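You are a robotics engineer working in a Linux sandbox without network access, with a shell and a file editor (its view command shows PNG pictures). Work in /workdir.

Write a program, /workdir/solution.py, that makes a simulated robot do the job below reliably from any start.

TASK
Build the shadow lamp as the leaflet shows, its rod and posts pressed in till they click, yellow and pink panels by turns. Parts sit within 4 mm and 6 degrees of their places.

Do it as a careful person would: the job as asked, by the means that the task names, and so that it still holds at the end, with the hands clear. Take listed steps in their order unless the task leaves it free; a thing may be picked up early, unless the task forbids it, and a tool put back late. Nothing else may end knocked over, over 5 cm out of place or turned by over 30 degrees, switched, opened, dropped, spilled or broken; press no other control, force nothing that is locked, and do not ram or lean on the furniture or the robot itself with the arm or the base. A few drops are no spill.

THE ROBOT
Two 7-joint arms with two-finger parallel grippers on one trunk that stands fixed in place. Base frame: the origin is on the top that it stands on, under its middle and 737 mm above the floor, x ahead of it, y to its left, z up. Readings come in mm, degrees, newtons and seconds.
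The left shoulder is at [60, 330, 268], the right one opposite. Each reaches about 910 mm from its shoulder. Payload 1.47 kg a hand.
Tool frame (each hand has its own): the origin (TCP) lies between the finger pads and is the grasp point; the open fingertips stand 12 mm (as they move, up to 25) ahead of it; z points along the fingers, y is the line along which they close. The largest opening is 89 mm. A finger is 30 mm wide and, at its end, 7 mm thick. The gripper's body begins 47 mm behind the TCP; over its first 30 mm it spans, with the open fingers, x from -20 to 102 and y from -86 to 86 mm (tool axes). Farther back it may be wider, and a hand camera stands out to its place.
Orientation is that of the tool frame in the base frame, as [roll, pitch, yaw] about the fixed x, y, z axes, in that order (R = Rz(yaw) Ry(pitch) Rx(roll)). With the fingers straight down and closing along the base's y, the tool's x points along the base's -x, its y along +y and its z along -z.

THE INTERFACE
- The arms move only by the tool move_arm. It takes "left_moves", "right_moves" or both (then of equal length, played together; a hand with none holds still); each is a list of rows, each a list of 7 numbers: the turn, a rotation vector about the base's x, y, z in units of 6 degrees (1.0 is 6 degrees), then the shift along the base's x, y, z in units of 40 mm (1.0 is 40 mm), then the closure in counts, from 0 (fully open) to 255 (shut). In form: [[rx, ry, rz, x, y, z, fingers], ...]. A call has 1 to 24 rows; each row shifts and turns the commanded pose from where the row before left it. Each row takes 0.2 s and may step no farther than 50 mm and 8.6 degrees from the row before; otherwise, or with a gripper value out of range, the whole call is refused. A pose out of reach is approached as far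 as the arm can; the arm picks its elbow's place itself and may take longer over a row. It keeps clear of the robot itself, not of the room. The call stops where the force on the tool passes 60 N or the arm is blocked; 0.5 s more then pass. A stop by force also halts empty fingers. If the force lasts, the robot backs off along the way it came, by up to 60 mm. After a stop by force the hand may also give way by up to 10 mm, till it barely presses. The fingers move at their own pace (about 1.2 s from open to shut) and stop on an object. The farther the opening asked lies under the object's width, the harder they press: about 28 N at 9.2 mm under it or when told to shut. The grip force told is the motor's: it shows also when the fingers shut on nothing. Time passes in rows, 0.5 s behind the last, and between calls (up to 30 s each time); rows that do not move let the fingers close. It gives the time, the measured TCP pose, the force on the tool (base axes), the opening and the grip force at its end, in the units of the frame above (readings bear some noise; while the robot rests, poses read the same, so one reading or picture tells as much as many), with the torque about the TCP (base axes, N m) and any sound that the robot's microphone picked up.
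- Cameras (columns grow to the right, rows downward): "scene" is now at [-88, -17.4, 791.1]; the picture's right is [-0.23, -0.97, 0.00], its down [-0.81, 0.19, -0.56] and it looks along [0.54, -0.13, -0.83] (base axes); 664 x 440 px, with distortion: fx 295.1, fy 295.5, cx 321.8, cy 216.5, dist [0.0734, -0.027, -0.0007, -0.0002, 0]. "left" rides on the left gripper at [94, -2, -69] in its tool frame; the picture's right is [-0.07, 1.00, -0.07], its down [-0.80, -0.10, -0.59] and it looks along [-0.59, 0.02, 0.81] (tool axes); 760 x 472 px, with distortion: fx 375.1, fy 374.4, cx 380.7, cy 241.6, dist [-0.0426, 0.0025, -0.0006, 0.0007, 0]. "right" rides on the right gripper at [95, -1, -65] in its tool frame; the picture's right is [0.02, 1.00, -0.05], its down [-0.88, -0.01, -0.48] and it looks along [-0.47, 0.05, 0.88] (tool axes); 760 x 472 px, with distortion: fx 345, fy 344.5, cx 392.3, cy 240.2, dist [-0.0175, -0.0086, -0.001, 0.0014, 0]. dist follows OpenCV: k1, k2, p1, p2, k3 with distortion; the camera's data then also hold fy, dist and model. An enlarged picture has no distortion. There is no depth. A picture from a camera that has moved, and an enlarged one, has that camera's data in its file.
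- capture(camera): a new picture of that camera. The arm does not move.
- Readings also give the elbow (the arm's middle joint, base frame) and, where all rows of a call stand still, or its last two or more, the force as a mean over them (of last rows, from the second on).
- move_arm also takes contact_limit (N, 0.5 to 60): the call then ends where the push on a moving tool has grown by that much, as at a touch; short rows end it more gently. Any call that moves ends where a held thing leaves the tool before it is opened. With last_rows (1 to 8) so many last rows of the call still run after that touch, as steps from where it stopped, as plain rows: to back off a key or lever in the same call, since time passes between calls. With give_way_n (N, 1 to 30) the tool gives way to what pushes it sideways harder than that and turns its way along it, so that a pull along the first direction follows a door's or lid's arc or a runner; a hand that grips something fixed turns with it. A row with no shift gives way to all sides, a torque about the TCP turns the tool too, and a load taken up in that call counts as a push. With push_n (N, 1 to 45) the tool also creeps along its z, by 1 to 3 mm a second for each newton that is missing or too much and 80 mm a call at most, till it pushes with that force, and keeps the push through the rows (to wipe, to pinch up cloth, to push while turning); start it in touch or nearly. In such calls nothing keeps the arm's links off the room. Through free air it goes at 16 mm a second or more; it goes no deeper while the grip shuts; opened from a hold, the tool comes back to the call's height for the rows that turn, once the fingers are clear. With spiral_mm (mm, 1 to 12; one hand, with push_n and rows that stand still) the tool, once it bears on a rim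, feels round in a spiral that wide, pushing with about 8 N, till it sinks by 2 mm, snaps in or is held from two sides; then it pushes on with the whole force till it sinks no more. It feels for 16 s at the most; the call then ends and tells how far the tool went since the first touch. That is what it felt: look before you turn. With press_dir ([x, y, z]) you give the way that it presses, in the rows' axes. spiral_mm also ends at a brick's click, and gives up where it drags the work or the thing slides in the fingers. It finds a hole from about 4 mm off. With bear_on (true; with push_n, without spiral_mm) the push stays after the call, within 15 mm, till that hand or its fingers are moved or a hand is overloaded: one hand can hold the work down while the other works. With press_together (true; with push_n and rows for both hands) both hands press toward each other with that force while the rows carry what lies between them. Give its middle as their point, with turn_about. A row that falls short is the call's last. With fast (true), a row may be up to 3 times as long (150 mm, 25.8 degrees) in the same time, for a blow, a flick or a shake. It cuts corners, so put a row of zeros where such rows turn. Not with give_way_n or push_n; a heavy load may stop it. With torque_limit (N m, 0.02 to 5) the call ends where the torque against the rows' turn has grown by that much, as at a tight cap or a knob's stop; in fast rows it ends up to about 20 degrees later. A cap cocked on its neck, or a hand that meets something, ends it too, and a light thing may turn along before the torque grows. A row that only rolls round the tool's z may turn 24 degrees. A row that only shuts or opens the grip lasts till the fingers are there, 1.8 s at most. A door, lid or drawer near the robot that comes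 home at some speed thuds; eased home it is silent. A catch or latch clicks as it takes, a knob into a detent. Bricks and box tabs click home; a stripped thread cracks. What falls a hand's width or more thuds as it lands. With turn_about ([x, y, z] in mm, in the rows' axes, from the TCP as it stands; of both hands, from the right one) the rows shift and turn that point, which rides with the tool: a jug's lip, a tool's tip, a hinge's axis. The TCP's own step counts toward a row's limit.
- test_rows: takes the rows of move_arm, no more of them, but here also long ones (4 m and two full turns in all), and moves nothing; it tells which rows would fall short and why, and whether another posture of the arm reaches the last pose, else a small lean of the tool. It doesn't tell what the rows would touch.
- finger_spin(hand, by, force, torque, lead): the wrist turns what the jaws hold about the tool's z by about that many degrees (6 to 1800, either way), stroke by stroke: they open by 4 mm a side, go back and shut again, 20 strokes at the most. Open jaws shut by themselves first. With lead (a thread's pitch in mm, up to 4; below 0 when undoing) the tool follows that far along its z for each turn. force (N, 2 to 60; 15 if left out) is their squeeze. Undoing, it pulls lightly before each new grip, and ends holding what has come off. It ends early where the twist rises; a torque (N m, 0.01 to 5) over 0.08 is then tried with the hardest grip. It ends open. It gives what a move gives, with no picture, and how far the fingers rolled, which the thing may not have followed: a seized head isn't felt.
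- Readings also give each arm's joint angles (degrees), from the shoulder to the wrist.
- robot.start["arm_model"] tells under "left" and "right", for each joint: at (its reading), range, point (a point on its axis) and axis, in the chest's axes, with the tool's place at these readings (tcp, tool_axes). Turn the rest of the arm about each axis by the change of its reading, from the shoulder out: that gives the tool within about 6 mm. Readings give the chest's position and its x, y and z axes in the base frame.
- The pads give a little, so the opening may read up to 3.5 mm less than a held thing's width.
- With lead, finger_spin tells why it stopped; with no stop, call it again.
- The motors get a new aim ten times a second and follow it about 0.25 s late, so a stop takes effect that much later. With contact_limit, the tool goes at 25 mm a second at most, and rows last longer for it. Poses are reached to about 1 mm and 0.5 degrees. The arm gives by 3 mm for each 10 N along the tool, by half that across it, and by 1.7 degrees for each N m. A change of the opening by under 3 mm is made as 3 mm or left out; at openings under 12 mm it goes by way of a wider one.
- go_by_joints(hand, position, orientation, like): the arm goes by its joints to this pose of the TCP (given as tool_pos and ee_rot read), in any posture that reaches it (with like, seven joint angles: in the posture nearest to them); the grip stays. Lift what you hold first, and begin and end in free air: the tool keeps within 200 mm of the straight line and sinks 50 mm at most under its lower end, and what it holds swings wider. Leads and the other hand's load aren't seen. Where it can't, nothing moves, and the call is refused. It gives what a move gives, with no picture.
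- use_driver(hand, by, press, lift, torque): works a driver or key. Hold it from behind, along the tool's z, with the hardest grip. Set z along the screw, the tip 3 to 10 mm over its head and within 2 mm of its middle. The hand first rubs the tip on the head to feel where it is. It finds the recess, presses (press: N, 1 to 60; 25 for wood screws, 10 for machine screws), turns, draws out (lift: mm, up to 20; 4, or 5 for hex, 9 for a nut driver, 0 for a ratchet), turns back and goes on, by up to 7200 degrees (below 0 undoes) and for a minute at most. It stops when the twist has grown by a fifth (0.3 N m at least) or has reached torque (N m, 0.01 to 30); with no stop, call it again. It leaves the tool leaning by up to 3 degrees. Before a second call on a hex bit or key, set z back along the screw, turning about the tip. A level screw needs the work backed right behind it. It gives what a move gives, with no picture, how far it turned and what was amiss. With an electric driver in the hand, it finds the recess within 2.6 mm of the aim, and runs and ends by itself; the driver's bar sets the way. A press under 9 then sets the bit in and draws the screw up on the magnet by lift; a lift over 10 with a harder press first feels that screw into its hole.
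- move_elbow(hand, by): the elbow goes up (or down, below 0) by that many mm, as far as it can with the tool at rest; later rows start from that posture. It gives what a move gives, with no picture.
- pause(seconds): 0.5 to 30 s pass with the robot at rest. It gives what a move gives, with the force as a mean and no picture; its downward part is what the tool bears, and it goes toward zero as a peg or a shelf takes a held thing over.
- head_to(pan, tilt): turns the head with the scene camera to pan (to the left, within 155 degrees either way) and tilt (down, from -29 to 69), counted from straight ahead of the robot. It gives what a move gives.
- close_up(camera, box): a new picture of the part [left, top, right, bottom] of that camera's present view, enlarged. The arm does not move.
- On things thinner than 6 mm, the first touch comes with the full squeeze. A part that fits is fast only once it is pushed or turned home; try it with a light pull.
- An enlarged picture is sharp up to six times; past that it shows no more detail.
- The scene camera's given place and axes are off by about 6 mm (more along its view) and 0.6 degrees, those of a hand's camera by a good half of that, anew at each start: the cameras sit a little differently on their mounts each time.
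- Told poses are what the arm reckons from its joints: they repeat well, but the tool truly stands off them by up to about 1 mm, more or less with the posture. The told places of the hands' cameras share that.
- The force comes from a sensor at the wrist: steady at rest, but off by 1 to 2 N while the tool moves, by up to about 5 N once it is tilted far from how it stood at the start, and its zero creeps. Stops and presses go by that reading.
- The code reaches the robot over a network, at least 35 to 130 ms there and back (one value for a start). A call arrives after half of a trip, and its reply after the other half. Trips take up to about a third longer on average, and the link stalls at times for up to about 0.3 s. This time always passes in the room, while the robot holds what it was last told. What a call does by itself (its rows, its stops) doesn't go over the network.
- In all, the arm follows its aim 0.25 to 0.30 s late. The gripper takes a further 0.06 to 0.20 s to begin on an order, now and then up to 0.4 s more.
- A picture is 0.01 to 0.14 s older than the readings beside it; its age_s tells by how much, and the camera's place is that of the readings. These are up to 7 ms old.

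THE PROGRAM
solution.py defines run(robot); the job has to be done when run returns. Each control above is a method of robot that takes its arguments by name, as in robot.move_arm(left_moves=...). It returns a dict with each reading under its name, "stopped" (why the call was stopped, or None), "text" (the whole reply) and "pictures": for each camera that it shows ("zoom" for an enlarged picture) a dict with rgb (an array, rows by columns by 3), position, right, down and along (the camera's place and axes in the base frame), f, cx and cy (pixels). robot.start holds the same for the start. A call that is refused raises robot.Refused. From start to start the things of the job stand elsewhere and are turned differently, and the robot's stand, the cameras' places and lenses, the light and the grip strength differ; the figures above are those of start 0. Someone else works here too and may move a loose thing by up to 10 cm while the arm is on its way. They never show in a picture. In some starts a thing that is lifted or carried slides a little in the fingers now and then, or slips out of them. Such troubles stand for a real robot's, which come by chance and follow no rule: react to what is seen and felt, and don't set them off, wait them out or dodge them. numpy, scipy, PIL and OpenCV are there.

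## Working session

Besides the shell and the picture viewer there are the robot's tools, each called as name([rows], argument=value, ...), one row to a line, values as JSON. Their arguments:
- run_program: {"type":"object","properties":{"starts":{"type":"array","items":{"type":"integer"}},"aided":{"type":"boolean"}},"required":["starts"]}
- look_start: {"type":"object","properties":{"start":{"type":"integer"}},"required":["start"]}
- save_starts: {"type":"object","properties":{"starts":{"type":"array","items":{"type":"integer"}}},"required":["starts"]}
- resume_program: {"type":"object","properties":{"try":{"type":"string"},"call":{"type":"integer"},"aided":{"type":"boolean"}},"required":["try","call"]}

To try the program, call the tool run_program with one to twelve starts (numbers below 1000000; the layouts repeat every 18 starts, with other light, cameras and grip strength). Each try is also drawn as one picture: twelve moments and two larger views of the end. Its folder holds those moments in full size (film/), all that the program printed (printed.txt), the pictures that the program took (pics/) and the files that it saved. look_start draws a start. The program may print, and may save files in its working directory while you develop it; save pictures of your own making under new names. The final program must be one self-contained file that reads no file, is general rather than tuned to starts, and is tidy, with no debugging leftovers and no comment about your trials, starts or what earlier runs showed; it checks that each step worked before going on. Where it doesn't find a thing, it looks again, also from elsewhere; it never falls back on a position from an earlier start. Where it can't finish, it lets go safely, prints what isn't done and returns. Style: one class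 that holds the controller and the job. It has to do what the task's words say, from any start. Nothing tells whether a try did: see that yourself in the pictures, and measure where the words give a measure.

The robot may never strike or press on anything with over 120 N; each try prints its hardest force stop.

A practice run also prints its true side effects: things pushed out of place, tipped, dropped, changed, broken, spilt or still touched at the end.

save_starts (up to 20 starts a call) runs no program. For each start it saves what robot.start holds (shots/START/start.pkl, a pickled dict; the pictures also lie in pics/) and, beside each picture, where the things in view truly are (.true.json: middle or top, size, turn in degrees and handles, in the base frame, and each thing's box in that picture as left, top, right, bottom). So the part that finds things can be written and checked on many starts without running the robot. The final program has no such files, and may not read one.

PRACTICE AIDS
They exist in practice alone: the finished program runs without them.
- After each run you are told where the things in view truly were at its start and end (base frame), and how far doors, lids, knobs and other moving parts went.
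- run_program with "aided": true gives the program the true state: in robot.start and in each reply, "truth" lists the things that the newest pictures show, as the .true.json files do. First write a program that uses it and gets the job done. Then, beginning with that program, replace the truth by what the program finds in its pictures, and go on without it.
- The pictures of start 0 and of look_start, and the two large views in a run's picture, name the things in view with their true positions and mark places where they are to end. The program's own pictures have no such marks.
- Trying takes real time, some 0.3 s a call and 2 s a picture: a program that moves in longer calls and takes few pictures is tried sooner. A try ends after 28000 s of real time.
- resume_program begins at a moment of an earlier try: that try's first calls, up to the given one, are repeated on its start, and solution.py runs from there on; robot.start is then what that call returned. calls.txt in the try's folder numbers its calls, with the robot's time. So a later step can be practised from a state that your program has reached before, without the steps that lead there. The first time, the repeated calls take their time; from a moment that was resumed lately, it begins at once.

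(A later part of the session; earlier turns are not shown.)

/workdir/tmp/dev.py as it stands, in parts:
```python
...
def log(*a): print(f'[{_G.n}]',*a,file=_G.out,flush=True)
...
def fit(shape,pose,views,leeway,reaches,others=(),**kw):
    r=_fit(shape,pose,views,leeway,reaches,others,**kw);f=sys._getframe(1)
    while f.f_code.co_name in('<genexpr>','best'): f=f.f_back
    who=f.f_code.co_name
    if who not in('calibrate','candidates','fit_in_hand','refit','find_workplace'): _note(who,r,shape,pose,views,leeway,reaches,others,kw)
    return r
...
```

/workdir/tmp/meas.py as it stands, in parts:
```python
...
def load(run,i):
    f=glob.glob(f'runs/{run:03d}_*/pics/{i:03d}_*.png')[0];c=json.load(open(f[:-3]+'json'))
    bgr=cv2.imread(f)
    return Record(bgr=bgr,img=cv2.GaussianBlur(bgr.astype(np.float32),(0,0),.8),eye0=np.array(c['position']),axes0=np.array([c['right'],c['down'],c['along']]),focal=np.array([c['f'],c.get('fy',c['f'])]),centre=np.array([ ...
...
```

```bash
cd /workdir && grep -n -B14 -A8 'ev stopped.*\(force\| N\)' runs/025_start15/log.txt | cut -c1-175 | head -34; python tmp/stat.py 025 | cut -c1-120
```

```text
30-[91]   fit attempt rod sup 0.70 n 152 strain 4.3 d [-0.1  2.7 -0.  -0.2 -0.3 -0.8] est-true [0.3 1.4 0.5] tilt 0.5/0
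31-[91]   fit attempt rod sup 0.70 n 152 strain 4.9 d [-0.1 -3.2 -0.  -0.5 -0.3 -0.6] est-true [0.2 1.5 0.3] tilt 0.3/0
32-[91]   fit attempt rod sup 0.50 n 153 strain 1.8 d [-0.1 -0.4  0.  -0.4 -0.3  0.3] est-true [ 3.5 -2.1 -0.2] tilt 5.4/0
33-[91]   fit hand rod sup 0.70 n 152 strain 2.6 d [-0.1 -0.1 -0.  -0.5 -0.3 -0.5] est-true [0.2 1.5 0.3] tilt 0.3/0
34-[97]     lower [ 1.4 -0.3  1.5] F [-0.5  0.3  3.5] w 5.6 
35-[104]   fit views_from_head sup 0.77 n 713 strain 0.5 d [-0.1 -0.   0.  -0.3 -0.5 -0. ] 
36-[104]   sits rod True [ 2.2  5.1  0.  -0.2 -0.1  1.6]
37-[123]     press [390.2  22.3 162.5] F [-1.7  2.1 30.9] w 0.0 
38-[124]     press [390.1  22.6 162.5] F [ 0.   1.3 33. ] w 0.0 
39-[125]     press [389.8  22.2 162.5] F [-1.5  2.5 37.2] w 0.0 
40-[126]     press [389.5  21.9 162.4] F [-3.1  4.2 41. ] w 0.0 
41-[127]     press [389.6  22.2 162.4] F [-3.5  2.9 43.4] w 0.0 
42-[128]     press [389.8  22.5 162.3] F [-3.1  3.8 46.4] w 0.0 
43-[129]     press [390.   22.7 162.2] F [-4.7  5.2 50.2] w 0.0 
44:[130]   ev stopped in row 4 (left hand): the force on the tool passed its limit at 90 N (the readings are from after the  | snap
45-[130]     press [387.4  23.4 163.8] F [0.  0.  0.6] w 0.0 STOP
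46-[131] PLAN ring  [ 472.6 -116.1    8. ] left tilt 30 spin 24 gap 17.8 reach 59 cost 11 t=190 real=274
47-[133]   at [ 465.3 -110.   108.4] err [-0.  -0.1  0.2 -0.2  0.   0.6] J [ 42  21   3 122 -41  10  51] w 52.0
48-[134]   fit sight_part ring sup 0.84 n 83 strain 1.2 d [ 0.6 -0.1 -0.   1.5  0.7  0.5] est-true [ 1.1  1.6 -0. ] tilt 0.1/0
49-[147]   seat spin 21 gap 15.4 reach 55
50-[149]   at [373.3  34.  191.3] err [-0.1  0.  -0.2  0.1 -0.3 -0.5] J [ 35 -20  10 156 -10  15  22] w 38.1
51-[152]   fit sight_seat sup 0.74 n 976 strain 1.5 d [-0.  -0.  -0.   0.9 -1.6 -0.3] 
52-[153]   fit views_from_head sup 0.76 n 575 strain 0.4 d [-0.1 -0.   0.  -0.5  0.2  0.4] 
start0 retries | slid 2 drops 0
start10 retries | slid 0 drops 0
start15 retries | slid 1 drops 0
start25 retries | slid 2 drops 0
start27 retries | slid 2 drops 0
start31 retries | slid 0 drops 0
start32 retries | slid 1 drops 0
start33 retries | slid 1 drops 0
start64 retries | slid 0 drops 0
start7 retries | slid 1 drops 0
start0[93]   fit attempt rod sup 0.55 n 155 strain 3.7 d [ 0.4  1.5 -0.   0.   0.3  1.7] est-true [-0.2  0.   3. ] tilt 
start0[93]   fit attempt rod sup 0.51 n 161 strain 1.8 d [ 0.1 -1.1  0.  -0.1 -0.   0.4] est-true [-2.   1.6 -7.8] tilt 
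start0[93]   fit attempt rod sup 0.45 n 162 strain 0.8 d [ 0.1 -0.4  0.  -0.1 -0.   0.3] est-true [-1.4  1.1 -9.6] tilt 
start0[93]   fit attempt rod sup 0.44 n 163 strain 1.0 d [ 0.2  0.1  0.  -0.1  0.1  0.5] est-true [ -1.    0.8 -11.8] ti
start0[93]   fit attempt rod sup 0.42 n 163 strain 1.8 d [ 0.1 -0.4  0.  -0.2 -0.1  0.9] est-true [ -1.5   1.3 -14.3] ti
start0[93]   fit attempt rod sup 0.43 n 164 strain 1.4 d [ 0.1 -0.7  0.  -0.1 -0.   0.4] est-true [ -1.8   1.4 -15.8] ti
start0[93]   fit attempt rod sup 0.51 n 165 strain 4.7 d [ 0.   0.8 -0.   0.5 -0.2  2.6] est-true [  0.1   0.1 -19.9] ti
start0[93]   fit attempt rod sup 0.51 n 167 strain 2.3 d [ 0.   0.8 -0.   0.2 -0.2  1.1] est-true [ -0.1   0.3 -20.5] ti
start0[93]   fit attempt rod sup 0.52 n 167 strain 2.0 d [ 0.1  0.4 -0.   0.3 -0.1  0.9] est-true [ -0.4   0.4 -22.2] ti
start0[93]   fit attempt rod sup 0.52 n 166 strain 1.9 d [ 0.1  0.  -0.   0.1 -0.1  1.1] est-true [ -0.8   0.8 -24.4] ti
start0[93]   fit attempt rod sup 0.51 n 167 strain 0.6 d [ 0.1 -0.   0.  -0.1 -0.  -0.2] est-true [ -1.1   1.  -25.2] ti
start0[93]   fit attempt rod sup 0.48 n 155 strain 2.1 d [-0.2  0.3 -0.  -0.2 -0.1 -1.1] est-true [-5.   3.8 -0. ] tilt 
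start0[121]   fit attempt ring sup 0.61 n 223 strain 11.5 d [ 0.4  1.7  0.   2.1  0.1 -5.2] est-true [-0.6  0.9 -3.2] ti
start0[121]   fit attempt ring sup 0.51 n 225 strain 10.8 d [ 0.4  2.1  0.   1.5 -0.1 -5.4] est-true [-0.7  1.3 -5.4] ti
start0[121]   fit attempt ring sup 0.41 n 227 strain 3.1 d [-0.  -1.6 -0.   0.6 -0.2  0.5] est-true [ -0.1   0.8 -13.1] 
start0[121]   fit attempt ring sup 0.38 n 231 strain 3.4 d [ 0.  -1.4  0.   0.8 -0.2 -0.3] est-true [ -0.2   0.9 -14.3] 
start0[121]   fit attempt ring sup 0.36 n 234 strain 2.7 d [-0.1 -1.4 -0.   0.5 -0.3  0.1] est-true [ -0.3   1.  -16.8] 
start0[121]   fit attempt ring sup 0.36 n 240 strain 2.0 d [-0.1 -1.  -0.   0.3 -0.3 -0.2] est-true [ -0.4   1.1 -18.6] 
start0[121]   fit attempt ring sup 0.36 n 242 strain 3.5 d [ 0.1 -0.7  0.   0.7 -0.3 -1.3] est-true [ -0.4   1.2 -19.5] 
start0[121]   fit attempt ring sup 0.32 n 246 strain 3.4 d [-0.   0.4 -0.   0.3 -0.4 -1.8] est-true [ -0.4   1.3 -21.1] 
start0[121]   fit attempt ring sup 0.30 n 249 strain 2.4 d [ 0.1  0.4  0.  -0.4 -0.3 -1.1] est-true [ -0.6   1.4 -24.1] 
start0[184]   fit attempt post sup 0.66 n 189 strain 3.2 d [0.  0.7 0.  0.  0.2 1.8] est-true [ 0.1 -0.1  3. ] tilt 0.6/
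start0[184]   fit attempt post sup 0.54 n 225 strain 3.6 d [ 0.1 -0.7  0.  -0.3  0.4 -1.9] est-true [-1.  -1.  -5.4] til
start0[184]   fit attempt post sup 0.52 n 227 strain 3.0 d [ 0.2 -1.2  0.  -0.2  0.6 -1.1] est-true [-1.3 -1.4 -8.2] til
start0[184]   fit attempt post sup 0.48 n 227 strain 1.8 d [ 0.3  0.3 -0.  -0.2  0.5 -0.3] est-true [ -0.1  -0.4 -10.9] 
start0[184]   fit attempt post sup 0.51 n 228 strain 5.1 d [-0.4  1.7  0.   0.6 -0.4  2.2] est-true [  1.6   1.1 -15.4] 
start0[184]   fit attempt post sup 0.50 n 229 strain 4.0 d [-0.5  1.6  0.   0.4 -0.5  1.3] est-true [  1.4   1.  -16.5] 
start0[184]   fit attempt post sup 0.52 n 225 strain 3.3 d [-0.5  1.6  0.   0.2 -0.5 -0.4] est-true [  1.3   0.9 -16.8] 
start0[184]   fit attempt post sup 0.51 n 227 strain 5.0 d [-0.5  1.7  0.  -0.1 -0.5 -2.2] est-true [  1.1   0.8 -17. ] 
start0[184]   fit attempt post sup 0.52 n 240 strain 3.1 d [-0.2  0.7  0.  -0.1 -0.2  1.7] est-true [  0.2   0.1 -23. ] 
start0[184]   fit attempt post sup 0.53 n 241 strain 2.2 d [-0.2  0.5  0.  -0.1 -0.2  1.2] est-true [  0.1  -0.  -24.4] 
start0[184]   fit attempt post sup 0.54 n 237 strain 2.5 d [-0.4  0.3  0.  -0.  -0.5  0.9] est-true [ -0.1  -0.1 -26.2] 
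start0[184]   fit attempt post sup 0.57 n 228 strain 2.4 d [-0.2  1.4  0.   0.   0.2  0.6] est-true [ 2.9  1.7 -1.7] til
start0[184]   fit attempt post sup 0.48 n 228 strain 2.0 d [-0.   0.2  0.  -0.1  0.2  1.1] est-true [ 3.9  2.6 -2. ] til
start0[228]   fit attempt post sup 0.68 n 151 strain 2.8 d [-0.2  1.2  0.  -0.1 -0.9 -0.1] est-true [0.7 0.5 5. ] tilt 1
start0[228]   fit attempt post sup 0.61 n 191 strain 3.1 d [-0.  -0.5  0.   0.  -0.6 -1.5] est-true [-0.6  0.2 -3.3] til
start0[228]   fit attempt post sup 0.57 n 206 strain 3.2 d [-0.1 -0.8  0.  -0.3 -0.7 -1.3] est-true [-1.2  0.2 -5.5] til
start0[228]   fit attempt post sup 0.54 n 206 strain 3.8 d [-0.1 -1.1  0.  -0.2 -0.6 -1.8] est-true [-1.4  0.1 -7. ] til
start0[228]   fit attempt post sup 0.53 n 209 strain 4.0 d [-0.1 -1.4  0.  -0.3 -0.8 -1.6] est-true [-1.8  0.1 -9.1] til
start0[228]   fit attempt post sup 0.54 n 232 strain 5.0 d [ 0.   1.5  0.   0.1 -0.6  2.5] est-true [  1.5   0.5 -15.6] 
start0[228]   fit attempt post sup 0.55 n 228 strain 4.0 d [-0.1  1.3  0.   0.1 -0.9  1.7] est-true [  1.4   0.6 -16.7] 
start0[228]   fit attempt post sup 0.51 n 236 strain 2.3 d [ 0.1  1.3  0.  -0.2 -0.5 -0.2] est-true [  1.2   0.4 -16.9] 
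start0[228]   fit attempt post sup 0.52 n 250 strain 2.3 d [ 0.2  1.1  0.  -0.  -0.3 -0.9] est-true [  1.1   0.3 -18.1] 
start0[228]   fit attempt post sup 0.50 n 235 strain 2.8 d [ 0.   0.8  0.   0.1 -0.6 -1.3] est-true [  0.9   0.4 -19.7] 
start0[228]   fit attempt post sup 0.51 n 231 strain 2.6 d [-0.   0.4  0.   0.1 -0.7 -1.1] est-true [  0.5   0.4 -21.8] 
start0[228]   fit attempt post sup 0.49 n 241 strain 2.1 d [ 0.1  0.2  0.  -0.2 -0.4 -1. ] est-true [  0.    0.2 -24. ] 
start0[228]   fit attempt post sup 0.57 n 161 strain 3.8 d [ 0.1  2.3  0.  -0.2 -0.5 -0.6] est-true [-3.4 -0.1  0.2] til
start0[228]   fit attempt post sup 0.66 n 170 strain 2.2 d [ 0.1  1.1  0.   0.1 -0.5  0.2] est-true [ 3.5  0.7 -1.4] til
start0[228]   fit attempt post sup 0.55 n 174 strain 1.7 d [ 0.1 -0.2  0.   0.1 -0.6  0.4] est-true [ 5.   0.9 -1.6] til
start0[278]   fit attempt post sup 0.59 n 186 strain 2.2 d [-0.2  0.5  0.   0.2 -0.4  0.9] est-true [0.5 0.7 4. ] tilt 0
start0[278]   fit attempt post sup 0.55 n 237 strain 2.4 d [ 0.1 -0.7  0.  -0.5  0.1 -0.8] est-true [-1.  -0.2 -4.3] til
start0[278]   fit attempt post sup 0.54 n 248 strain 4.3 d [ 0.1 -0.7  0.  -0.6  0.  -2.2] est-true [-1.2 -0.3 -4.9] til
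start0[278]   fit attempt post sup 0.53 n 239 strain 2.8 d [ 0.3 -1.5  0.  -0.3  0.3 -0.6] est-true [-1.5 -0.6 -8.5] til
start0[278]   fit attempt post sup 0.48 n 240 strain 1.5 d [ 0.3 -0.3  0.  -0.1  0.4 -0.2] est-true [ -0.2   0.  -10.9] 
start0[278]   fit attempt post sup 0.54 n 235 strain 4.7 d [-0.4  1.4  0.   0.5 -0.7  2. ] est-true [  1.9   1.1 -15.1] 
start0[278]   fit attempt post sup 0.54 n 236 strain 3.8 d [-0.4  1.2  0.   0.4 -0.7  1.3] est-true [  1.6   1.1 -16.4] 
start0[278]   fit attempt post sup 0.54 n 238 strain 2.9 d [-0.4  1.3  0.   0.2 -0.7 -0.4] est-true [  1.5   1.  -16.7] 
start0[278]   fit attempt post sup 0.53 n 236 strain 3.1 d [-0.4  1.   0.   0.1 -0.7 -1. ] est-true [  1.2   0.9 -18.1] 
start0[278]   fit attempt post sup 0.52 n 241 strain 2.6 d [-0.3  0.5  0.  -0.  -0.7  0.8] est-true [  0.6   0.6 -21.9] 
start0[278]   fit attempt post sup 0.52 n 241 strain 2.2 d [-0.2  0.2 -0.   0.  -0.6  0.9] est-true [  0.2   0.5 -24. ] 
start0[278]   fit attempt post sup 0.54 n 241 strain 1.9 d [-0.3 -0.  -0.   0.1 -0.6  0.5] est-true [  0.1   0.4 -25.6] 
start0[278]   fit attempt post sup 0.57 n 244 strain 1.6 d [-0.1  1.   0.   0.1 -0.   0.4] est-true [ 3.4  1.4 -1.3] til
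start0[278]   fit attempt post sup 0.52 n 250 strain 1.7 d [ 0.3 -0.3 -0.   0.1 -0.1  0.7] est-true [ 4.7  2.4 -1.6] til
start0[420]   fit attempt post sup 0.53 n 215 strain 2.6 d [ 0.1  1.1 -0.   0.3  0.2  0.9] est-true [0.9 0.  5.8] tilt 1
start0[420]   fit attempt post sup 0.55 n 216 strain 1.8 d [ 0.2  0.9 -0.   0.2  0.3 -0. ] est-true [0.6 0.1 4.7] tilt 1
start0[420]   fit attempt post sup 0.50 n 221 strain 1.2 d [ 0.  -0.7  0.  -0.1  0.2  0. ] est-true [-1.   0.9 -5.3] til
start0[420]   fit attempt post sup 0.50 n 219 strain 3.0 d [ 0.1 -0.7  0.  -0.4  0.4 -1.4] est-true [-1.3  0.9 -6. ] til
start0[420]   fit attempt post sup 0.49 n 224 strain 2.8 d [-0.  -1.1 -0.  -0.5  0.1 -1. ] est-true [-1.7  1.2 -8.3] til
start0[420]   fit attempt post sup 0.51 n 222 strain 3.5 d [ 0.3  2.  -0.  -0.1  0.6 -0.4] est-true [  1.6  -0.4 -10.9] 
start0[420]   fit attempt post sup 0.52 n 224 strain 4.1 d [ 0.3  1.1 -0.   0.4  0.5  1.9] est-true [  1.3  -0.2 -15.2] 
start0[420]   fit attempt post sup 0.55 n 223 strain 3.2 d [ 0.3  0.9 -0.   0.3  0.6  1.3] est-true [  1.   -0.1 -16.6] 
start0[420]   fit attempt post sup 0.55 n 223 strain 2.4 d [ 0.3  1.  -0.  -0.   0.6 -0.5] est-true [  0.8  -0.  -16.9] 
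start0[420]   fit attempt post sup 0.54 n 223 strain 4.5 d [ 0.3  1.1 -0.  -0.3  0.6 -2.2] est-true [  0.6   0.1 -17.1] 
start0[420]   fit attempt post sup 0.54 n 223 strain 5.2 d [ 0.3  0.9 -0.  -0.4  0.6 -2.7] est-true [  0.4   0.2 -18.6] 
start0[420]   fit attempt post sup 0.52 n 226 strain 3.3 d [ 0.2 -0.3  0.   0.3  0.3  1.8] est-true [ -0.3   0.6 -25.1] 
start0[420]   fit attempt post sup 0.50 n 231 strain 4.4 d [-0.1 -0.5  0.  -0.   0.2  2.6] est-true [ 4.1 -1.5 -1.6] til
start0[466]   fit attempt post sup 0.50 n 230 strain 2.4 d [ 0.   1.3  0.  -0.5  0.2  0.1] est-true [ 0.2 -0.3  4.6] til
start0[466]   fit attempt post sup 0.48 n 247 strain 2.5 d [ 0.2 -1.2  0.  -0.2  0.6  0.5] est-true [-1.6  0.3 -7.8] til
start0[466]   fit attempt post sup 0.48 n 247 strain 3.2 d [ 0.1 -1.1  0.  -0.4  0.5 -1.2] est-true [-1.8  0.4 -8.1] til
start0[466]   fit attempt post sup 0.44 n 249 strain 3.8 d [ 0.2 -0.9  0.  -0.3  0.5 -1.8] est-true [-1.5  0.3 -9.5] til
start0[466]   fit attempt post sup 0.50 n 259 strain 5.3 d [ 0.1  1.7 -0.  -0.   0.3  2.8] est-true [  1.4  -0.8 -16.1] 
start0[466]   fit attempt post sup 0.51 n 260 strain 4.2 d [ 0.2  1.5 -0.  -0.1  0.3  2.1] est-true [  1.2  -0.7 -17.3] 
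start0[466]   fit attempt post sup 0.51 n 260 strain 2.7 d [ 0.2  1.6 -0.  -0.3  0.3  0.2] est-true [  1.1  -0.6 -17.5] 
start0[466]   fit attempt post sup 0.50 n 261 strain 4.1 d [ 0.2  1.6 -0.  -0.6  0.3 -1.6] est-true [  1.   -0.6 -17.7] 
start0[466]   fit attempt post sup 0.50 n 261 strain 4.7 d [ 0.2  1.4 -0.  -0.6  0.4 -2.2] est-true [  0.7  -0.5 -19.1] 
start0[466]   fit attempt post sup 0.49 n 261 strain 1.8 d [ 0.1  0.5  0.  -0.2  0.3  0.8] est-true [  0.1  -0.2 -24.1] 
start0[466]   fit attempt post sup 0.49 n 264 strain 1.7 d [0.1 0.1 0.  0.1 0.3 0.9] est-true [ -0.   -0.2 -26.2] tilt 0
start0[466]   fit attempt post sup 0.53 n 240 strain 4.5 d [-0.2  2.6 -0.  -0.3  0.1 -1.2] est-true [-3.2  1.1 -0. ] til
start0[466]   fit attempt post sup 0.53 n 265 strain 2.3 d [ 0.1  1.3 -0.  -0.1  0.1  0.7] est-true [ 3.1 -1.3 -1.8] til
start0[466]   fit attempt post sup 0.44 n 263 strain 2.1 d [ 0.3 -0.1 -0.   0.1 -0.   1. ] est-true [ 4.7 -1.7 -2. ] til
start0[510]   fit attempt post sup 0.49 n 216 strain 3.7 d [-0.2 -1.3 -0.  -0.6 -0.7 -0.8] est-true [-0.4  2.4 -7.1] til
start0[510]   fit attempt post sup 0.41 n 218 strain 2.3 d [-0.2 -0.6 -0.   0.  -0.8 -0.4] est-true [ 0.   1.2 -9.5] til
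start0[510]   fit attempt post sup 0.41 n 221 strain 2.4 d [-0.2 -0.8 -0.  -0.2 -0.8 -0.1] est-true [ -0.1   1.6 -11.8] 
start0[510]   fit attempt post sup 0.44 n 222 strain 3.5 d [-0.2 -0.9 -0.   0.1 -0.8  1.6] est-true [ -0.    1.4 -15.5] 
start0[510]   fit attempt post sup 0.44 n 222 strain 2.3 d [-0.2 -0.8 -0.  -0.1 -0.7 -0.2] est-true [ -0.1   1.5 -15.7] 
start0[510]   fit attempt post sup 0.39 n 227 strain 2.5 d [-0.1 -0.5 -0.  -0.1 -0.7 -0.9] est-true [  0.    1.2 -17. ] 
start0[510]   fit attempt post sup 0.42 n 231 strain 2.8 d [ 0.4 -0.5  0.  -0.   0.2 -1.4] est-true [ -0.2   1.1 -18.5] 
start0[510]   fit attempt post sup 0.40 n 230 strain 3.8 d [-0.2 -0.1 -0.   0.5 -0.9  1.5] est-true [  0.5   0.3 -23.5] 
start0[510]   fit attempt post sup 0.39 n 230 strain 3.9 d [-0.6  0.6  0.   0.1 -1.   1. ] est-true [  0.3  -0.3 -25. ] 
start0[510]   fit attempt post sup 0.41 n 229 strain 3.8 d [-0.4  0.  -0.   0.6 -1.   0.8] est-true [  0.4   0.  -26.7] 
start0[510]   fit attempt post sup 0.48 n 213 strain 4.2 d [ 0.3  1.1  0.  -0.9 -0.2 -1.4] est-true [-1.7  5.3 -0.3] til
start0[510]   fit attempt post sup 0.44 n 231 strain 2.7 d [-0.2  1.7  0.   0.2  0.   0.3] est-true [ 1.1 -3.6 -2.1] til
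start0[510]   fit attempt post sup 0.42 n 234 strain 1.4 d [ 0.   0.4 -0.   0.1 -0.   0.7] est-true [ 1.8 -4.8 -2.4] til
start0[558]   fit attempt post sup 0.59 n 219 strain 3.3 d [ 0.3  1.6  0.  -0.   0.6 -1.1] est-true [ 0.4 -0.7  6.5] til
start0[558]   fit attempt post sup 0.60 n 222 strain 2.3 d [ 0.3  1.   0.   0.   0.5 -0.3] est-true [ 0.3 -0.6  3.8] til
< truncated lines 139-1329 >
...in 2.5 d [ 0.2  0.6 -0.   0.2  0.2  1.2] est-true [0.6 0.  3.7] tilt 0
start7[288]   fit attempt post sup 0.50 n 256 strain 3.8 d [ 0.1 -1.7  0.   0.7  0.3  0.8] est-true [-1.  -0.4 -7.8] til
start7[288]   fit attempt post sup 0.48 n 255 strain 2.6 d [ 0.1 -1.5  0.   0.1  0.3 -0.6] est-true [-1.4 -0.5 -8.4] til
start7[288]   fit attempt post sup 0.42 n 260 strain 1.3 d [ 0.1 -0.7  0.   0.1  0.2 -0.2] est-true [ -0.7  -0.2 -10.8] 
start7[288]   fit attempt post sup 0.44 n 261 strain 4.5 d [ 0.1 -0.9  0.   0.4  0.3  2.4] est-true [ -0.6  -0.3 -15.5] 
start7[288]   fit attempt post sup 0.49 n 257 strain 5.3 d [-0.4  1.6  0.   0.4 -0.7  2.4] est-true [  2.    0.8 -17.4] 
start7[288]   fit attempt post sup 0.48 n 261 strain 3.3 d [-0.3  1.6  0.   0.1 -0.7  0.6] est-true [  1.8   0.7 -17.6] 
start7[288]   fit attempt post sup 0.47 n 262 strain 3.6 d [-0.3  1.7  0.  -0.2 -0.6 -1.1] est-true [  1.7   0.6 -17.8] 
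start7[288]   fit attempt post sup 0.50 n 256 strain 4.3 d [-0.4  1.4  0.  -0.1 -0.8 -1.8] est-true [  1.5   0.6 -19.2] 
start7[288]   fit attempt post sup 0.48 n 254 strain 2.8 d [-0.4  0.7  0.   0.4 -0.7 -0.2] est-true [  1.1   0.5 -22.8] 
start7[288]   fit attempt post sup 0.48 n 262 strain 2.5 d [-0.3  0.4  0.   0.1 -0.6  0.9] est-true [  0.4   0.3 -25.9] 
start7[288]   fit attempt post sup 0.54 n 255 strain 2.7 d [-0.1  1.5  0.   0.  -0.4  0.8] est-true [ 3.8  1.1 -1.6] til
start7[288]   fit attempt post sup 0.47 n 256 strain 2.2 d [-0.2  0.1  0.   0.1 -0.3  1.1] est-true [ 5.4  1.2 -1.8] til
start7[333]   fit attempt post sup 0.53 n 190 strain 3.2 d [0.1 0.2 0.  0.3 0.7 1.4] est-true [1.6 0.2 3.5] tilt 0.1/1
start7[333]   fit attempt post sup 0.55 n 186 strain 2.0 d [ 0.1  0.3  0.   0.1  0.7 -0.3] est-true [1.5 0.1 3.1] tilt 0
start7[333]   fit attempt post sup 0.56 n 190 strain 4.4 d [ 0.2 -0.7  0.  -0.3  0.9 -2.1] est-true [ 0.9 -1.  -3. ] til
start7[333]   fit attempt post sup 0.54 n 186 strain 3.3 d [ 0.1 -1.3  0.  -0.3  0.8 -0.9] est-true [ 0.6 -1.5 -6.2] til
start7[333]   fit attempt post sup 0.53 n 189 strain 3.4 d [ 0.1 -1.7  0.  -0.1  0.9 -0.4] est-true [ 0.3 -1.9 -8.7] til
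start7[333]   fit attempt post sup 0.46 n 189 strain 3.0 d [ 0.1 -0.6  0.  -0.2  0.8 -1.1] est-true [  0.9  -0.9 -10. ] 
start7[333]   fit attempt post sup 0.48 n 190 strain 4.5 d [ 0.1 -0.8  0.   0.4  0.8  2.2] est-true [  1.   -0.7 -15.3] 
start7[333]   fit attempt post sup 0.53 n 193 strain 4.7 d [ 0.2  1.4 -0.   0.4  0.9  2.1] est-true [  2.3   1.4 -17.2] 
start7[333]   fit attempt post sup 0.53 n 193 strain 3.1 d [ 0.2  1.4 -0.   0.1  0.9  0.3] est-true [  2.2   1.3 -17.4] 
start7[333]   fit attempt post sup 0.53 n 193 strain 4.0 d [ 0.2  1.5 -0.  -0.3  0.8 -1.4] est-true [  2.1   1.1 -17.7] 
start7[333]   fit attempt post sup 0.53 n 193 strain 4.2 d [ 0.1  1.3  0.  -0.3  0.7 -1.9] est-true [  1.9   0.9 -19.2] 
start7[333]   fit attempt post sup 0.48 n 199 strain 1.9 d [0.  0.4 0.  0.2 0.5 0.6] est-true [  1.6   0.5 -23.7] tilt 0
start7[333]   fit attempt post sup 0.51 n 194 strain 2.6 d [0.1 0.1 0.  0.3 0.7 1. ] est-true [  1.4   0.1 -26.1] tilt 0
start7[333]   fit attempt post sup 0.44 n 190 strain 4.1 d [ 0.1  0.5  0.  -0.1  0.7 -2.2] est-true [-1.5 -4.4  1.3] til
start7[333]   fit attempt post sup 0.55 n 194 strain 2.7 d [ 0.1  1.4 -0.  -0.3  0.3  0.8] est-true [ 2.9  3.1 -1.7] til
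start7[333]   fit attempt post sup 0.45 n 194 strain 1.9 d [ 0.3 -0.  -0.   0.1  0.1  0.9] est-true [ 3.6  4.8 -1.7] til
start7[386]   fit attempt post sup 0.64 n 166 strain 2.8 d [-0.1  0.3  0.   0.3  0.2  1.5] est-true [ 1.3 -0.4  4.1] til
start7[386]   fit attempt post sup 0.50 n 209 strain 1.7 d [ 0.1  0.   0.  -0.   0.4 -0.8] est-true [ 0.9  0.  -5.6] til
start7[386]   fit attempt post sup 0.49 n 210 strain 2.4 d [ 0.   0.   0.   0.   0.3 -1.3] est-true [ 1.   0.  -7.1] til
start7[386]   fit attempt post sup 0.47 n 215 strain 2.8 d [-0.2  1.7  0.   0.1  0.3  0.7] est-true [  2.1  -1.5 -11.1] 
start7[386]   fit attempt post sup 0.52 n 216 strain 5.8 d [-0.1  0.7  0.   1.   0.3  2.7] est-true [  2.   -1.4 -15.1] 
start7[386]   fit attempt post sup 0.51 n 216 strain 3.0 d [-0.1  0.8  0.   0.5  0.3  1.1] est-true [  1.8  -1.2 -15.6] 
start7[386]   fit attempt post sup 0.51 n 218 strain 2.2 d [-0.1  0.6  0.   0.5  0.3  0.6] est-true [  1.7  -0.9 -17. ] 
start7[386]   fit attempt post sup 0.51 n 218 strain 2.1 d [-0.1  0.7  0.   0.2  0.2 -1. ] est-true [  1.5  -0.7 -17.4] 
start7[386]   fit attempt post sup 0.51 n 219 strain 3.0 d [-0.1  0.5  0.   0.1  0.3 -1.7] est-true [  1.4  -0.6 -18.8] 
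start7[386]   fit attempt post sup 0.54 n 222 strain 2.7 d [-0.1 -0.2  0.   0.2  0.1  1.5] est-true [  0.9   0.1 -24. ] 
start7[386]   fit attempt post sup 0.54 n 221 strain 1.4 d [-0.1 -0.3 -0.   0.1  0.1  0.8] est-true [  0.8   0.4 -25.2] 
start7[386]   fit attempt post sup 0.48 n 200 strain 3.7 d [ 0.6  0.9  0.  -0.5 -0.1 -1.3] est-true [-1.8  4.6  1. ] til
start7[386]   fit attempt post sup 0.46 n 212 strain 2.9 d [-0.4 -0.8  0.  -0.2  0.   1.3] est-true [ 3.9 -3.4 -1.5] til
start7[432]   fit attempt post sup 0.58 n 185 strain 3.3 d [0.1 0.3 0.  0.5 0.5 1.6] est-true [0.9 0.1 3.7] tilt 0.7/0
start7[432]   fit attempt post sup 0.48 n 232 strain 2.0 d [ 0.1 -1.1  0.  -0.3  0.2  0.2] est-true [-1.3  0.5 -6.9] til
start7[432]   fit attempt post sup 0.48 n 235 strain 3.5 d [ 0.  -1.   0.  -0.6  0.2 -1.4] est-true [-1.6  0.5 -7.3] til
start7[432]   fit attempt post sup 0.42 n 238 strain 1.3 d [ 0.  -0.1 -0.  -0.3  0.3  0.1] est-true [ -0.3   0.3 -10.9] 
start7[432]   fit attempt post sup 0.48 n 238 strain 6.4 d [ 0.2  1.2 -0.   0.7  0.7  3.2] est-true [  2.2  -0.1 -15.9] 
start7[432]   fit attempt post sup 0.47 n 241 strain 5.3 d [ 0.1  1.1 -0.   0.4  0.5  2.9] est-true [  1.8   0.  -17.6] 
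start7[432]   fit attempt post sup 0.47 n 243 strain 3.0 d [ 0.   1.2 -0.  -0.1  0.4  1.3] est-true [  1.5   0.1 -18. ] 
start7[432]   fit attempt post sup 0.47 n 243 strain 2.5 d [ 0.   1.3 -0.  -0.4  0.4 -0.5] est-true [  1.3   0.1 -18.3] 
start7[432]   fit attempt post sup 0.46 n 245 strain 5.0 d [ 0.   1.4 -0.  -0.9  0.3 -2. ] est-true [  0.9   0.2 -18.7] 
start7[432]   fit attempt post sup 0.46 n 244 strain 2.0 d [ 0.1  0.3 -0.   0.1  0.4  0.9] est-true [  0.6   0.2 -23.7] 
start7[432]   fit attempt post sup 0.48 n 248 strain 1.7 d [ 0.  -0.1  0.   0.2  0.3  0.8] est-true [  0.3   0.2 -25.5] 
start7[432]   fit attempt post sup 0.52 n 227 strain 2.4 d [-0.3  0.8  0.   0.2  0.1  1.1] est-true [ 3.7 -0.1 -1.7] til
start7[432]   fit attempt post sup 0.48 n 232 strain 3.6 d [-0.7 -0.4  0.  -0.1  0.2  1.6] est-true [ 5.  -0.5 -2.1] til
start7[479]   fit attempt panel sup 0.55 n 220 strain 3.3 d [-0.1 -0.6  0.  -0.7  0.  -1.3] est-true [-0.9  0.2 -6.4] ti
start7[479]   fit attempt panel sup 0.51 n 221 strain 3.4 d [-0.1 -0.8  0.  -0.7  0.  -1.3] est-true [-1.2  0.3 -8.3] ti
start7[479]   fit attempt panel sup 0.51 n 223 strain 3.8 d [-0.1 -1.   0.  -0.7  0.  -1.5] est-true [ -1.5   0.4 -10.1]
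start7[479]   fit attempt panel sup 0.48 n 221 strain 4.3 d [-0.1 -1.2  0.  -0.9 -0.  -1.5] est-true [ -1.9   0.6 -12.2]
start7[479]   fit attempt panel sup 0.44 n 219 strain 0.9 d [-0.1 -0.3 -0.  -0.   0.2 -0.2] est-true [ -0.1  -0.3 -15.4]
start7[479]   fit attempt panel sup 0.45 n 221 strain 1.2 d [ 0.  -0.5 -0.  -0.2  0.3  0.1] est-true [ -0.5  -0.1 -17.8]
start7[479]   fit attempt panel sup 0.46 n 218 strain 0.9 d [-0.  -0.3  0.   0.1  0.3 -0.2] est-true [ -0.1  -0.3 -19.5]
start7[479]   fit attempt panel sup 0.45 n 218 strain 1.4 d [-0.  -0.2  0.   0.1  0.3 -0.7] est-true [  0.   -0.4 -21. ]
start7[479]   fit attempt panel sup 0.44 n 218 strain 1.9 d [-0.3 -0.3  0.  -0.2  0.  -0.8] est-true [ -0.4  -0.3 -22.9]
start7[479]   fit attempt panel sup 0.53 n 219 strain 2.7 d [-0.  -0.6  0.  -0.4  0.2  1.2] est-true [ -0.9   0.  -26.8]
start7[479]   fit attempt panel sup 0.41 n 234 strain 2.9 d [-0.6 -1.2  0.  -0.1  0.4 -0. ] est-true [ 4.3 -2.5 -1.5] ti
start7[510]   fit attempt panel sup 0.79 n 279 strain 5.6 d [ 0.1  0.3  0.1 -0.6 -0.1 -3. ] est-true [ 0.5  0.9 -4. ] ti
start7[510]   fit attempt panel sup 0.59 n 281 strain 4.9 d [ 0.2  0.1  0.  -1.2 -0.  -1.7] est-true [ 0.3  1.8 -7.3] ti
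start7[510]   fit attempt panel sup 0.59 n 280 strain 6.6 d [ 0.3  0.1  0.  -1.6  0.1 -2.2] est-true [ 0.2  2.2 -8.7] ti
start7[510]   fit attempt panel sup 0.55 n 286 strain 1.7 d [ 0.3  0.3  0.  -0.   0.2 -0.6] est-true [  0.5   0.6 -12.4]
start7[510]   fit attempt panel sup 0.54 n 287 strain 2.9 d [ 0.4  0.3  0.  -0.2  0.2 -1.5] est-true [  0.6   0.6 -13.6]
start7[510]   fit attempt panel sup 0.51 n 286 strain 1.7 d [ 0.3  0.3  0.  -0.3  0.1 -0.2] est-true [  0.6   0.9 -16.8]
start7[510]   fit attempt panel sup 0.52 n 283 strain 1.7 d [ 0.3  0.3  0.  -0.1  0.1  0.6] est-true [  0.6   0.7 -19.6]
start7[510]   fit attempt panel sup 0.50 n 283 strain 1.5 d [ 0.3  0.3  0.  -0.1  0.1 -0.2] est-true [  0.7   0.7 -20.8]
start7[510]   fit attempt panel sup 0.51 n 285 strain 1.5 d [ 0.3  0.3  0.  -0.1  0.1 -0.3] est-true [  0.7   0.6 -22.7]
start7[510]   fit attempt panel sup 0.52 n 282 strain 2.4 d [ 0.4  0.3  0.  -0.2  0.1 -1. ] est-true [  0.7   0.6 -24. ]
start7[510]   fit attempt panel sup 0.43 n 259 strain 5.7 d [ 0.9  0.4 -0.  -0.8  0.1 -2.4] est-true [-0.1  6.8  2.5] ti
start7[510]   fit attempt panel sup 0.45 n 266 strain 2.5 d [ 0.3  0.6 -0.  -0.1  0.1 -1.2] est-true [-0.   3.1  0.6] ti
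start7[510]   fit attempt panel sup 0.45 n 264 strain 2.2 d [ 0.2 -1.2  0.   0.1  0.2 -0.6] est-true [ 1.2 -3.8 -0.8] ti
start7[540]   fit attempt panel sup 0.69 n 211 strain 5.3 d [-0.   0.8  0.1  1.  -0.   2.2] est-true [ 0.3 -0.3  3.2] ti
start7[540]   fit attempt panel sup 0.75 n 210 strain 5.9 d [-0.  -0.1  0.1 -1.2 -0.4 -2.2] est-true [ 2.2  0.9 -4.1] ti
start7[540]   fit attempt panel sup 0.49 n 224 strain 2.7 d [ 0.1 -1.1  0.  -0.5 -0.2  0.5] est-true [ 2.9  1.5 -8.6] ti
start7[540]   fit attempt panel sup 0.50 n 223 strain 2.6 d [ 0.1 -1.6  0.  -0.2 -0.3 -0.4] est-true [ 3.   1.5 -9.7] ti
start7[540]   fit attempt panel sup 0.48 n 227 strain 2.7 d [ 0.1 -0.1  0.1 -0.5 -0.2 -0.4] est-true [  1.9   0.7 -12. ]
start7[540]   fit attempt panel sup 0.42 n 228 strain 2.5 d [ 0.2 -0.2  0.1 -0.3 -0.2  0.1] est-true [  2.    0.7 -14.5]
start7[540]   fit attempt panel sup 0.42 n 229 strain 2.6 d [ 0.2 -0.1  0.1 -0.2 -0.2  0.6] est-true [  1.9   0.6 -16.9]
start7[540]   fit attempt panel sup 0.43 n 230 strain 2.6 d [ 0.2 -0.4  0.1 -0.2 -0.1  0.5] est-true [  2.2   0.8 -18.8]
start7[540]   fit attempt panel sup 0.43 n 230 strain 2.6 d [ 0.4 -0.5  0.1 -0.   0.1  0.7] est-true [  2.2   0.8 -21. ]
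start7[540]   fit attempt panel sup 0.43 n 230 strain 2.6 d [ 0.4 -0.4  0.1 -0.4  0.1 -0.3] est-true [  2.2   0.9 -22. ]
start7[540]   fit attempt panel sup 0.43 n 233 strain 2.4 d [ 0.4 -0.7  0.1 -0.2  0.1  0. ] est-true [  2.5   1.  -24.3]
start7[569]   fit attempt panel sup 0.71 n 265 strain 3.7 d [0.  0.4 0.1 0.4 0.5 0.9] est-true [ 1.4 -0.2  3.2] tilt 0.6
start7[569]   fit attempt panel sup 0.56 n 258 strain 3.0 d [-0.   1.4  0.   0.4  0.5  0.7] est-true [ 2.2 -0.5  9.4] ti
start7[569]   fit attempt panel sup 0.56 n 259 strain 2.9 d [-0.   1.5  0.   0.1  0.5 -0.9] est-true [ 2.  -0.4  9. ] ti
start7[569]   fit attempt panel sup 0.71 n 265 strain 3.9 d [0.  0.7 0.  0.2 0.5 2.1] est-true [ 1.4 -0.1  4. ] tilt 0.8
start7[569]   fit attempt panel sup 0.73 n 275 strain 3.1 d [-0.  -0.2  0.1 -0.4  0.3 -1.3] est-true [ 0.1  0.5 -4.6] ti
start7[569]   fit attempt panel sup 0.73 n 271 strain 4.9 d [-0.  -0.3  0.1 -0.6  0.2 -2.5] est-true [-0.1  0.6 -5.5] ti
start7[569]   fit attempt panel sup 0.74 n 273 strain 6.8 d [-0.1 -0.3  0.1 -0.7  0.2 -3.6] est-true [-0.3  0.7 -6.3] ti
start7[569]   fit attempt panel sup 0.57 n 278 strain 3.1 d [ 0.1 -1.   0.  -0.6  0.3 -0.9] est-true [ -1.    0.9 -11.1]
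start7[569]   fit attempt panel sup 0.56 n 280 strain 3.0 d [ 0.1 -1.3  0.  -0.4  0.3 -1. ] est-true [ -1.2   1.  -12.9]
start7[569]   fit attempt panel sup 0.51 n 285 strain 2.3 d [ 0.2  0.3  0.  -0.2  0.5 -0.7] est-true [  0.9   0.2 -15.3]
start7[569]   fit attempt panel sup 0.51 n 285 strain 2.5 d [ 0.2  0.5  0.1 -0.2  0.7 -0.7] est-true [  1.1   0.  -17.2]
start7[569]   fit attempt panel sup 0.50 n 285 strain 3.0 d [ 0.3  0.8  0.   0.   0.9 -0.6] est-true [  1.8  -0.2 -19.3]
start7[596]   fit attempt panel sup 0.71 n 259 strain 3.0 d [-0.2 -0.   0.1 -0.2 -0.1  0.7] est-true [-0.7 -1.3  4. ] ti
start7[596]   fit attempt panel sup 0.73 n 272 strain 4.2 d [-0.1 -0.2  0.1  0.4 -0.1 -1.9] est-true [-0.4 -1.1 -5.4] ti
start7[596]   fit attempt panel sup 0.57 n 275 strain 3.4 d [-0.1 -0.3  0.1 -0.4 -0.3 -1.1] est-true [-1.2 -1.5 -8.3] ti
start7[596]   fit attempt panel sup 0.56 n 271 strain 2.2 d [ 0.  -0.7  0.1 -0.1 -0.  -0.6] est-true [ -1.3  -1.7 -10.8]
start7[596]   fit attempt panel sup 0.52 n 275 strain 2.2 d [ 0.1 -1.1  0.1 -0.2  0.1  0.5] est-true [ -1.7  -2.1 -13.8]
start7[596]   fit attempt panel sup 0.53 n 275 strain 2.1 d [ 0.2 -1.3  0.  -0.2  0.2  0.1] est-true [ -1.9  -2.3 -15.4]
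start7[596]   fit attempt panel sup 0.54 n 276 strain 2.6 d [ 0.2 -1.4  0.  -0.4  0.1  0. ] est-true [ -2.3  -2.5 -17.3]
start7[596]   fit attempt panel sup 0.53 n 280 strain 2.2 d [ 0.1 -0.8  0.1 -0.1  0.1 -0. ] est-true [ -1.5  -1.9 -19.3]
start7[596]   fit attempt panel sup 0.53 n 281 strain 2.4 d [ 0.2 -1.   0.1 -0.1  0.1 -0.4] est-true [ -1.7  -2.  -20.9]
start7[596]   fit attempt panel sup 0.51 n 282 strain 2.5 d [ 0.2 -1.   0.1  0.1  0.2 -0.6] est-true [ -1.6  -1.9 -22.7]
start7[596]   fit attempt panel sup 0.55 n 280 strain 3.0 d [ 0.2 -1.2  0.1 -0.5  0.   0.5] est-true [ -2.4  -2.4 -25.8]
start7[626]   fit attempt panel sup 0.60 n 195 strain 2.8 d [ 0.1 -0.5  0.  -0.7 -0.2 -0.8] est-true [ 0.4  1.5 -6.6] ti
start7[626]   fit attempt panel sup 0.58 n 196 strain 3.0 d [ 0.1 -0.8  0.  -0.7 -0.2 -0.8] est-true [ 0.4  1.9 -8.6] ti
start7[626]   fit attempt panel sup 0.58 n 196 strain 4.4 d [ 0.1 -0.8  0.  -0.9 -0.2 -1.8] est-true [ 0.4  2.1 -9.6] ti
start7[626]   fit attempt panel sup 0.56 n 201 strain 5.0 d [ 0.2 -1.   0.  -0.9 -0.2 -2.1] est-true [  0.4   2.4 -11.2]
start7[626]   fit attempt panel sup 0.49 n 193 strain 1.4 d [-0.1  0.1  0.   0.1 -0.2  0.8] est-true [  0.5   0.1 -16.1]
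start7[626]   fit attempt panel sup 0.51 n 196 strain 0.8 d [-0.1 -0.   0.   0.1 -0.2  0.3] est-true [  0.5   0.2 -17.6]
start7[626]   fit attempt panel sup 0.52 n 193 strain 1.3 d [-0.1 -0.1  0.  -0.1 -0.2 -0.6] est-true [  0.4   0.4 -18.7]
start7[626]   fit attempt panel sup 0.53 n 179 strain 1.2 d [-0.3 -0.2  0.   0.1 -0.3  0.1] est-true [  0.3   0.4 -21.4]
start7[626]   fit attempt panel sup 0.52 n 181 strain 1.8 d [-0.2 -0.2  0.  -0.  -0.4 -0.8] est-true [  0.4   0.5 -22.6]
start7[626]   fit attempt panel sup 0.53 n 178 strain 2.2 d [-0.3 -0.1  0.   0.1 -0.4 -0.9] est-true [  0.4   0.2 -24.4]
start7[626]   fit attempt panel sup 0.43 n 183 strain 3.4 d [-0.8 -1.3 -0.  -0.1  0.1  0.3] est-true [ 0.4 -4.3 -1.5] ti
```

```bash
cd /workdir && sed -i "s/if who not in('calibrate',/if who not in('attempt','calibrate',/" tmp/dev.py && sed -i '/fit attempt/d' runs/025_start*/log.txt; python - <<'E'
import glob,re,numpy as np
for k in('rod','post'):
  R=[]
  for f in sorted(glob.glob('runs/02[45]_start*/log.txt')):
    for blk in open(f).read().split('PLAN ')[1:]:
        if not blk.startswith(k) or 'sits' not in blk: continue
        a,b=blk.split('sits',1);x=np.array(re.search(r'\[(.*?)\]',b).group(1).split(),float)
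        F=re.findall(r'press .*F \[(.*?)\]',blk);F=np.array(F[-1].split(),float) if F else np.zeros(3)
        R.append((f[5:-8].replace('_start','/'),'snap' in a,round(np.hypot(*x[:2]),1),round(np.hypot(*F[:2])),round(F[2])))
  print(k,len(R),'in grip',sum(r[1] for r in R),'lat/F in grip',[r[3:] for r in R if r[1]][:20])
  print('  on tip (lean,lat,F):',[(r[0],float(r[2]))+r[3:] for r in sorted([r for r in R if not r[1]],key=lambda r:-r[2])[:10]])
  print('  F range',sorted(r[4] for r in R if not r[1])[::10],'max lat',sorted(r[3] for r in R)[-4:])
E
python - <<'E'
import pickle
H=pickle.load(open('/workdir/runs/025_start15/marks.pkl','rb'))['hist']
print([(n,t[1],t[2]) for n,_,h,tool,w,k,T in H if 94<n<133 for t in T if 'rod' in t[0]][::3])
E
```

```text
rod 19 in grip 9 lat/F in grip [(2, 5), (0, 6), (2, 8), (0, 0), (1, 9), (0, 0), (1, 5), (0, 0), (1, 8)]
  on tip (lean,lat,F): [('025/15', 5.6, 0, 1), ('024/15', 0.3, 1, 10), ('024/2', 0.3, 1, 12), ('024/3', 0.3, 2, 18), ('024/22', 0.2, 1, 20), ('025/31', 0.1, 1, 14), ('025/32', 0.1, 1, 17), ('025/33', 0.1, 2, 9), ('025/64', 0.1, 1, 9), ('025/7', 0.1, 1, 9)]
  F range [1] max lat [2, 2, 2, 2]
post 109 in grip 9 lat/F in grip [(2, 8), (2, 7), (2, 7), (2, 9), (1, 9), (1, 8), (3, 6), (1, 8), (1, 8)]
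  on tip (lean,lat,F): [('025/0', 5.0, 2, 4), ('024/27', 4.5, 3, 41), ('024/3', 0.7, 0, 18), ('024/1', 0.6, 1, 19), ('024/29', 0.6, 1, 16), ('025/7', 0.6, 2, 23), ('025/7', 0.5, 0, 24), ('025/0', 0.4, 1, 17), ('025/0', 0.4, 2, 18), ('025/15', 0.4, 1, 20)]
  F range [4, 11, 14, 15, 16, 17, 18, 18, 20, 23] max lat [2, 2, 3, 3]
[(95, [380.0, 27.0, 93.0], 0), (98, [381.0, 28.0, 81.0], 1), (101, [385.0, 25.0, 81.0], 6), (106, [385.0, 25.0, 81.0], 6), (109, [385.0, 25.0, 81.0], 6), (112, [385.0, 25.0, 81.0], 6), (115, [385.0, 25.0, 80.0], 6), (118, [385.0, 25.0, 80.0], 6), (121, [385.0, 25.0, 80.0], 6), (124, [385.0, 25.0, 80.0], 6), (127, [385.0, 25.0, 80.0], 6), (130, [381.0, 28.0, 80.0], 0)]
```

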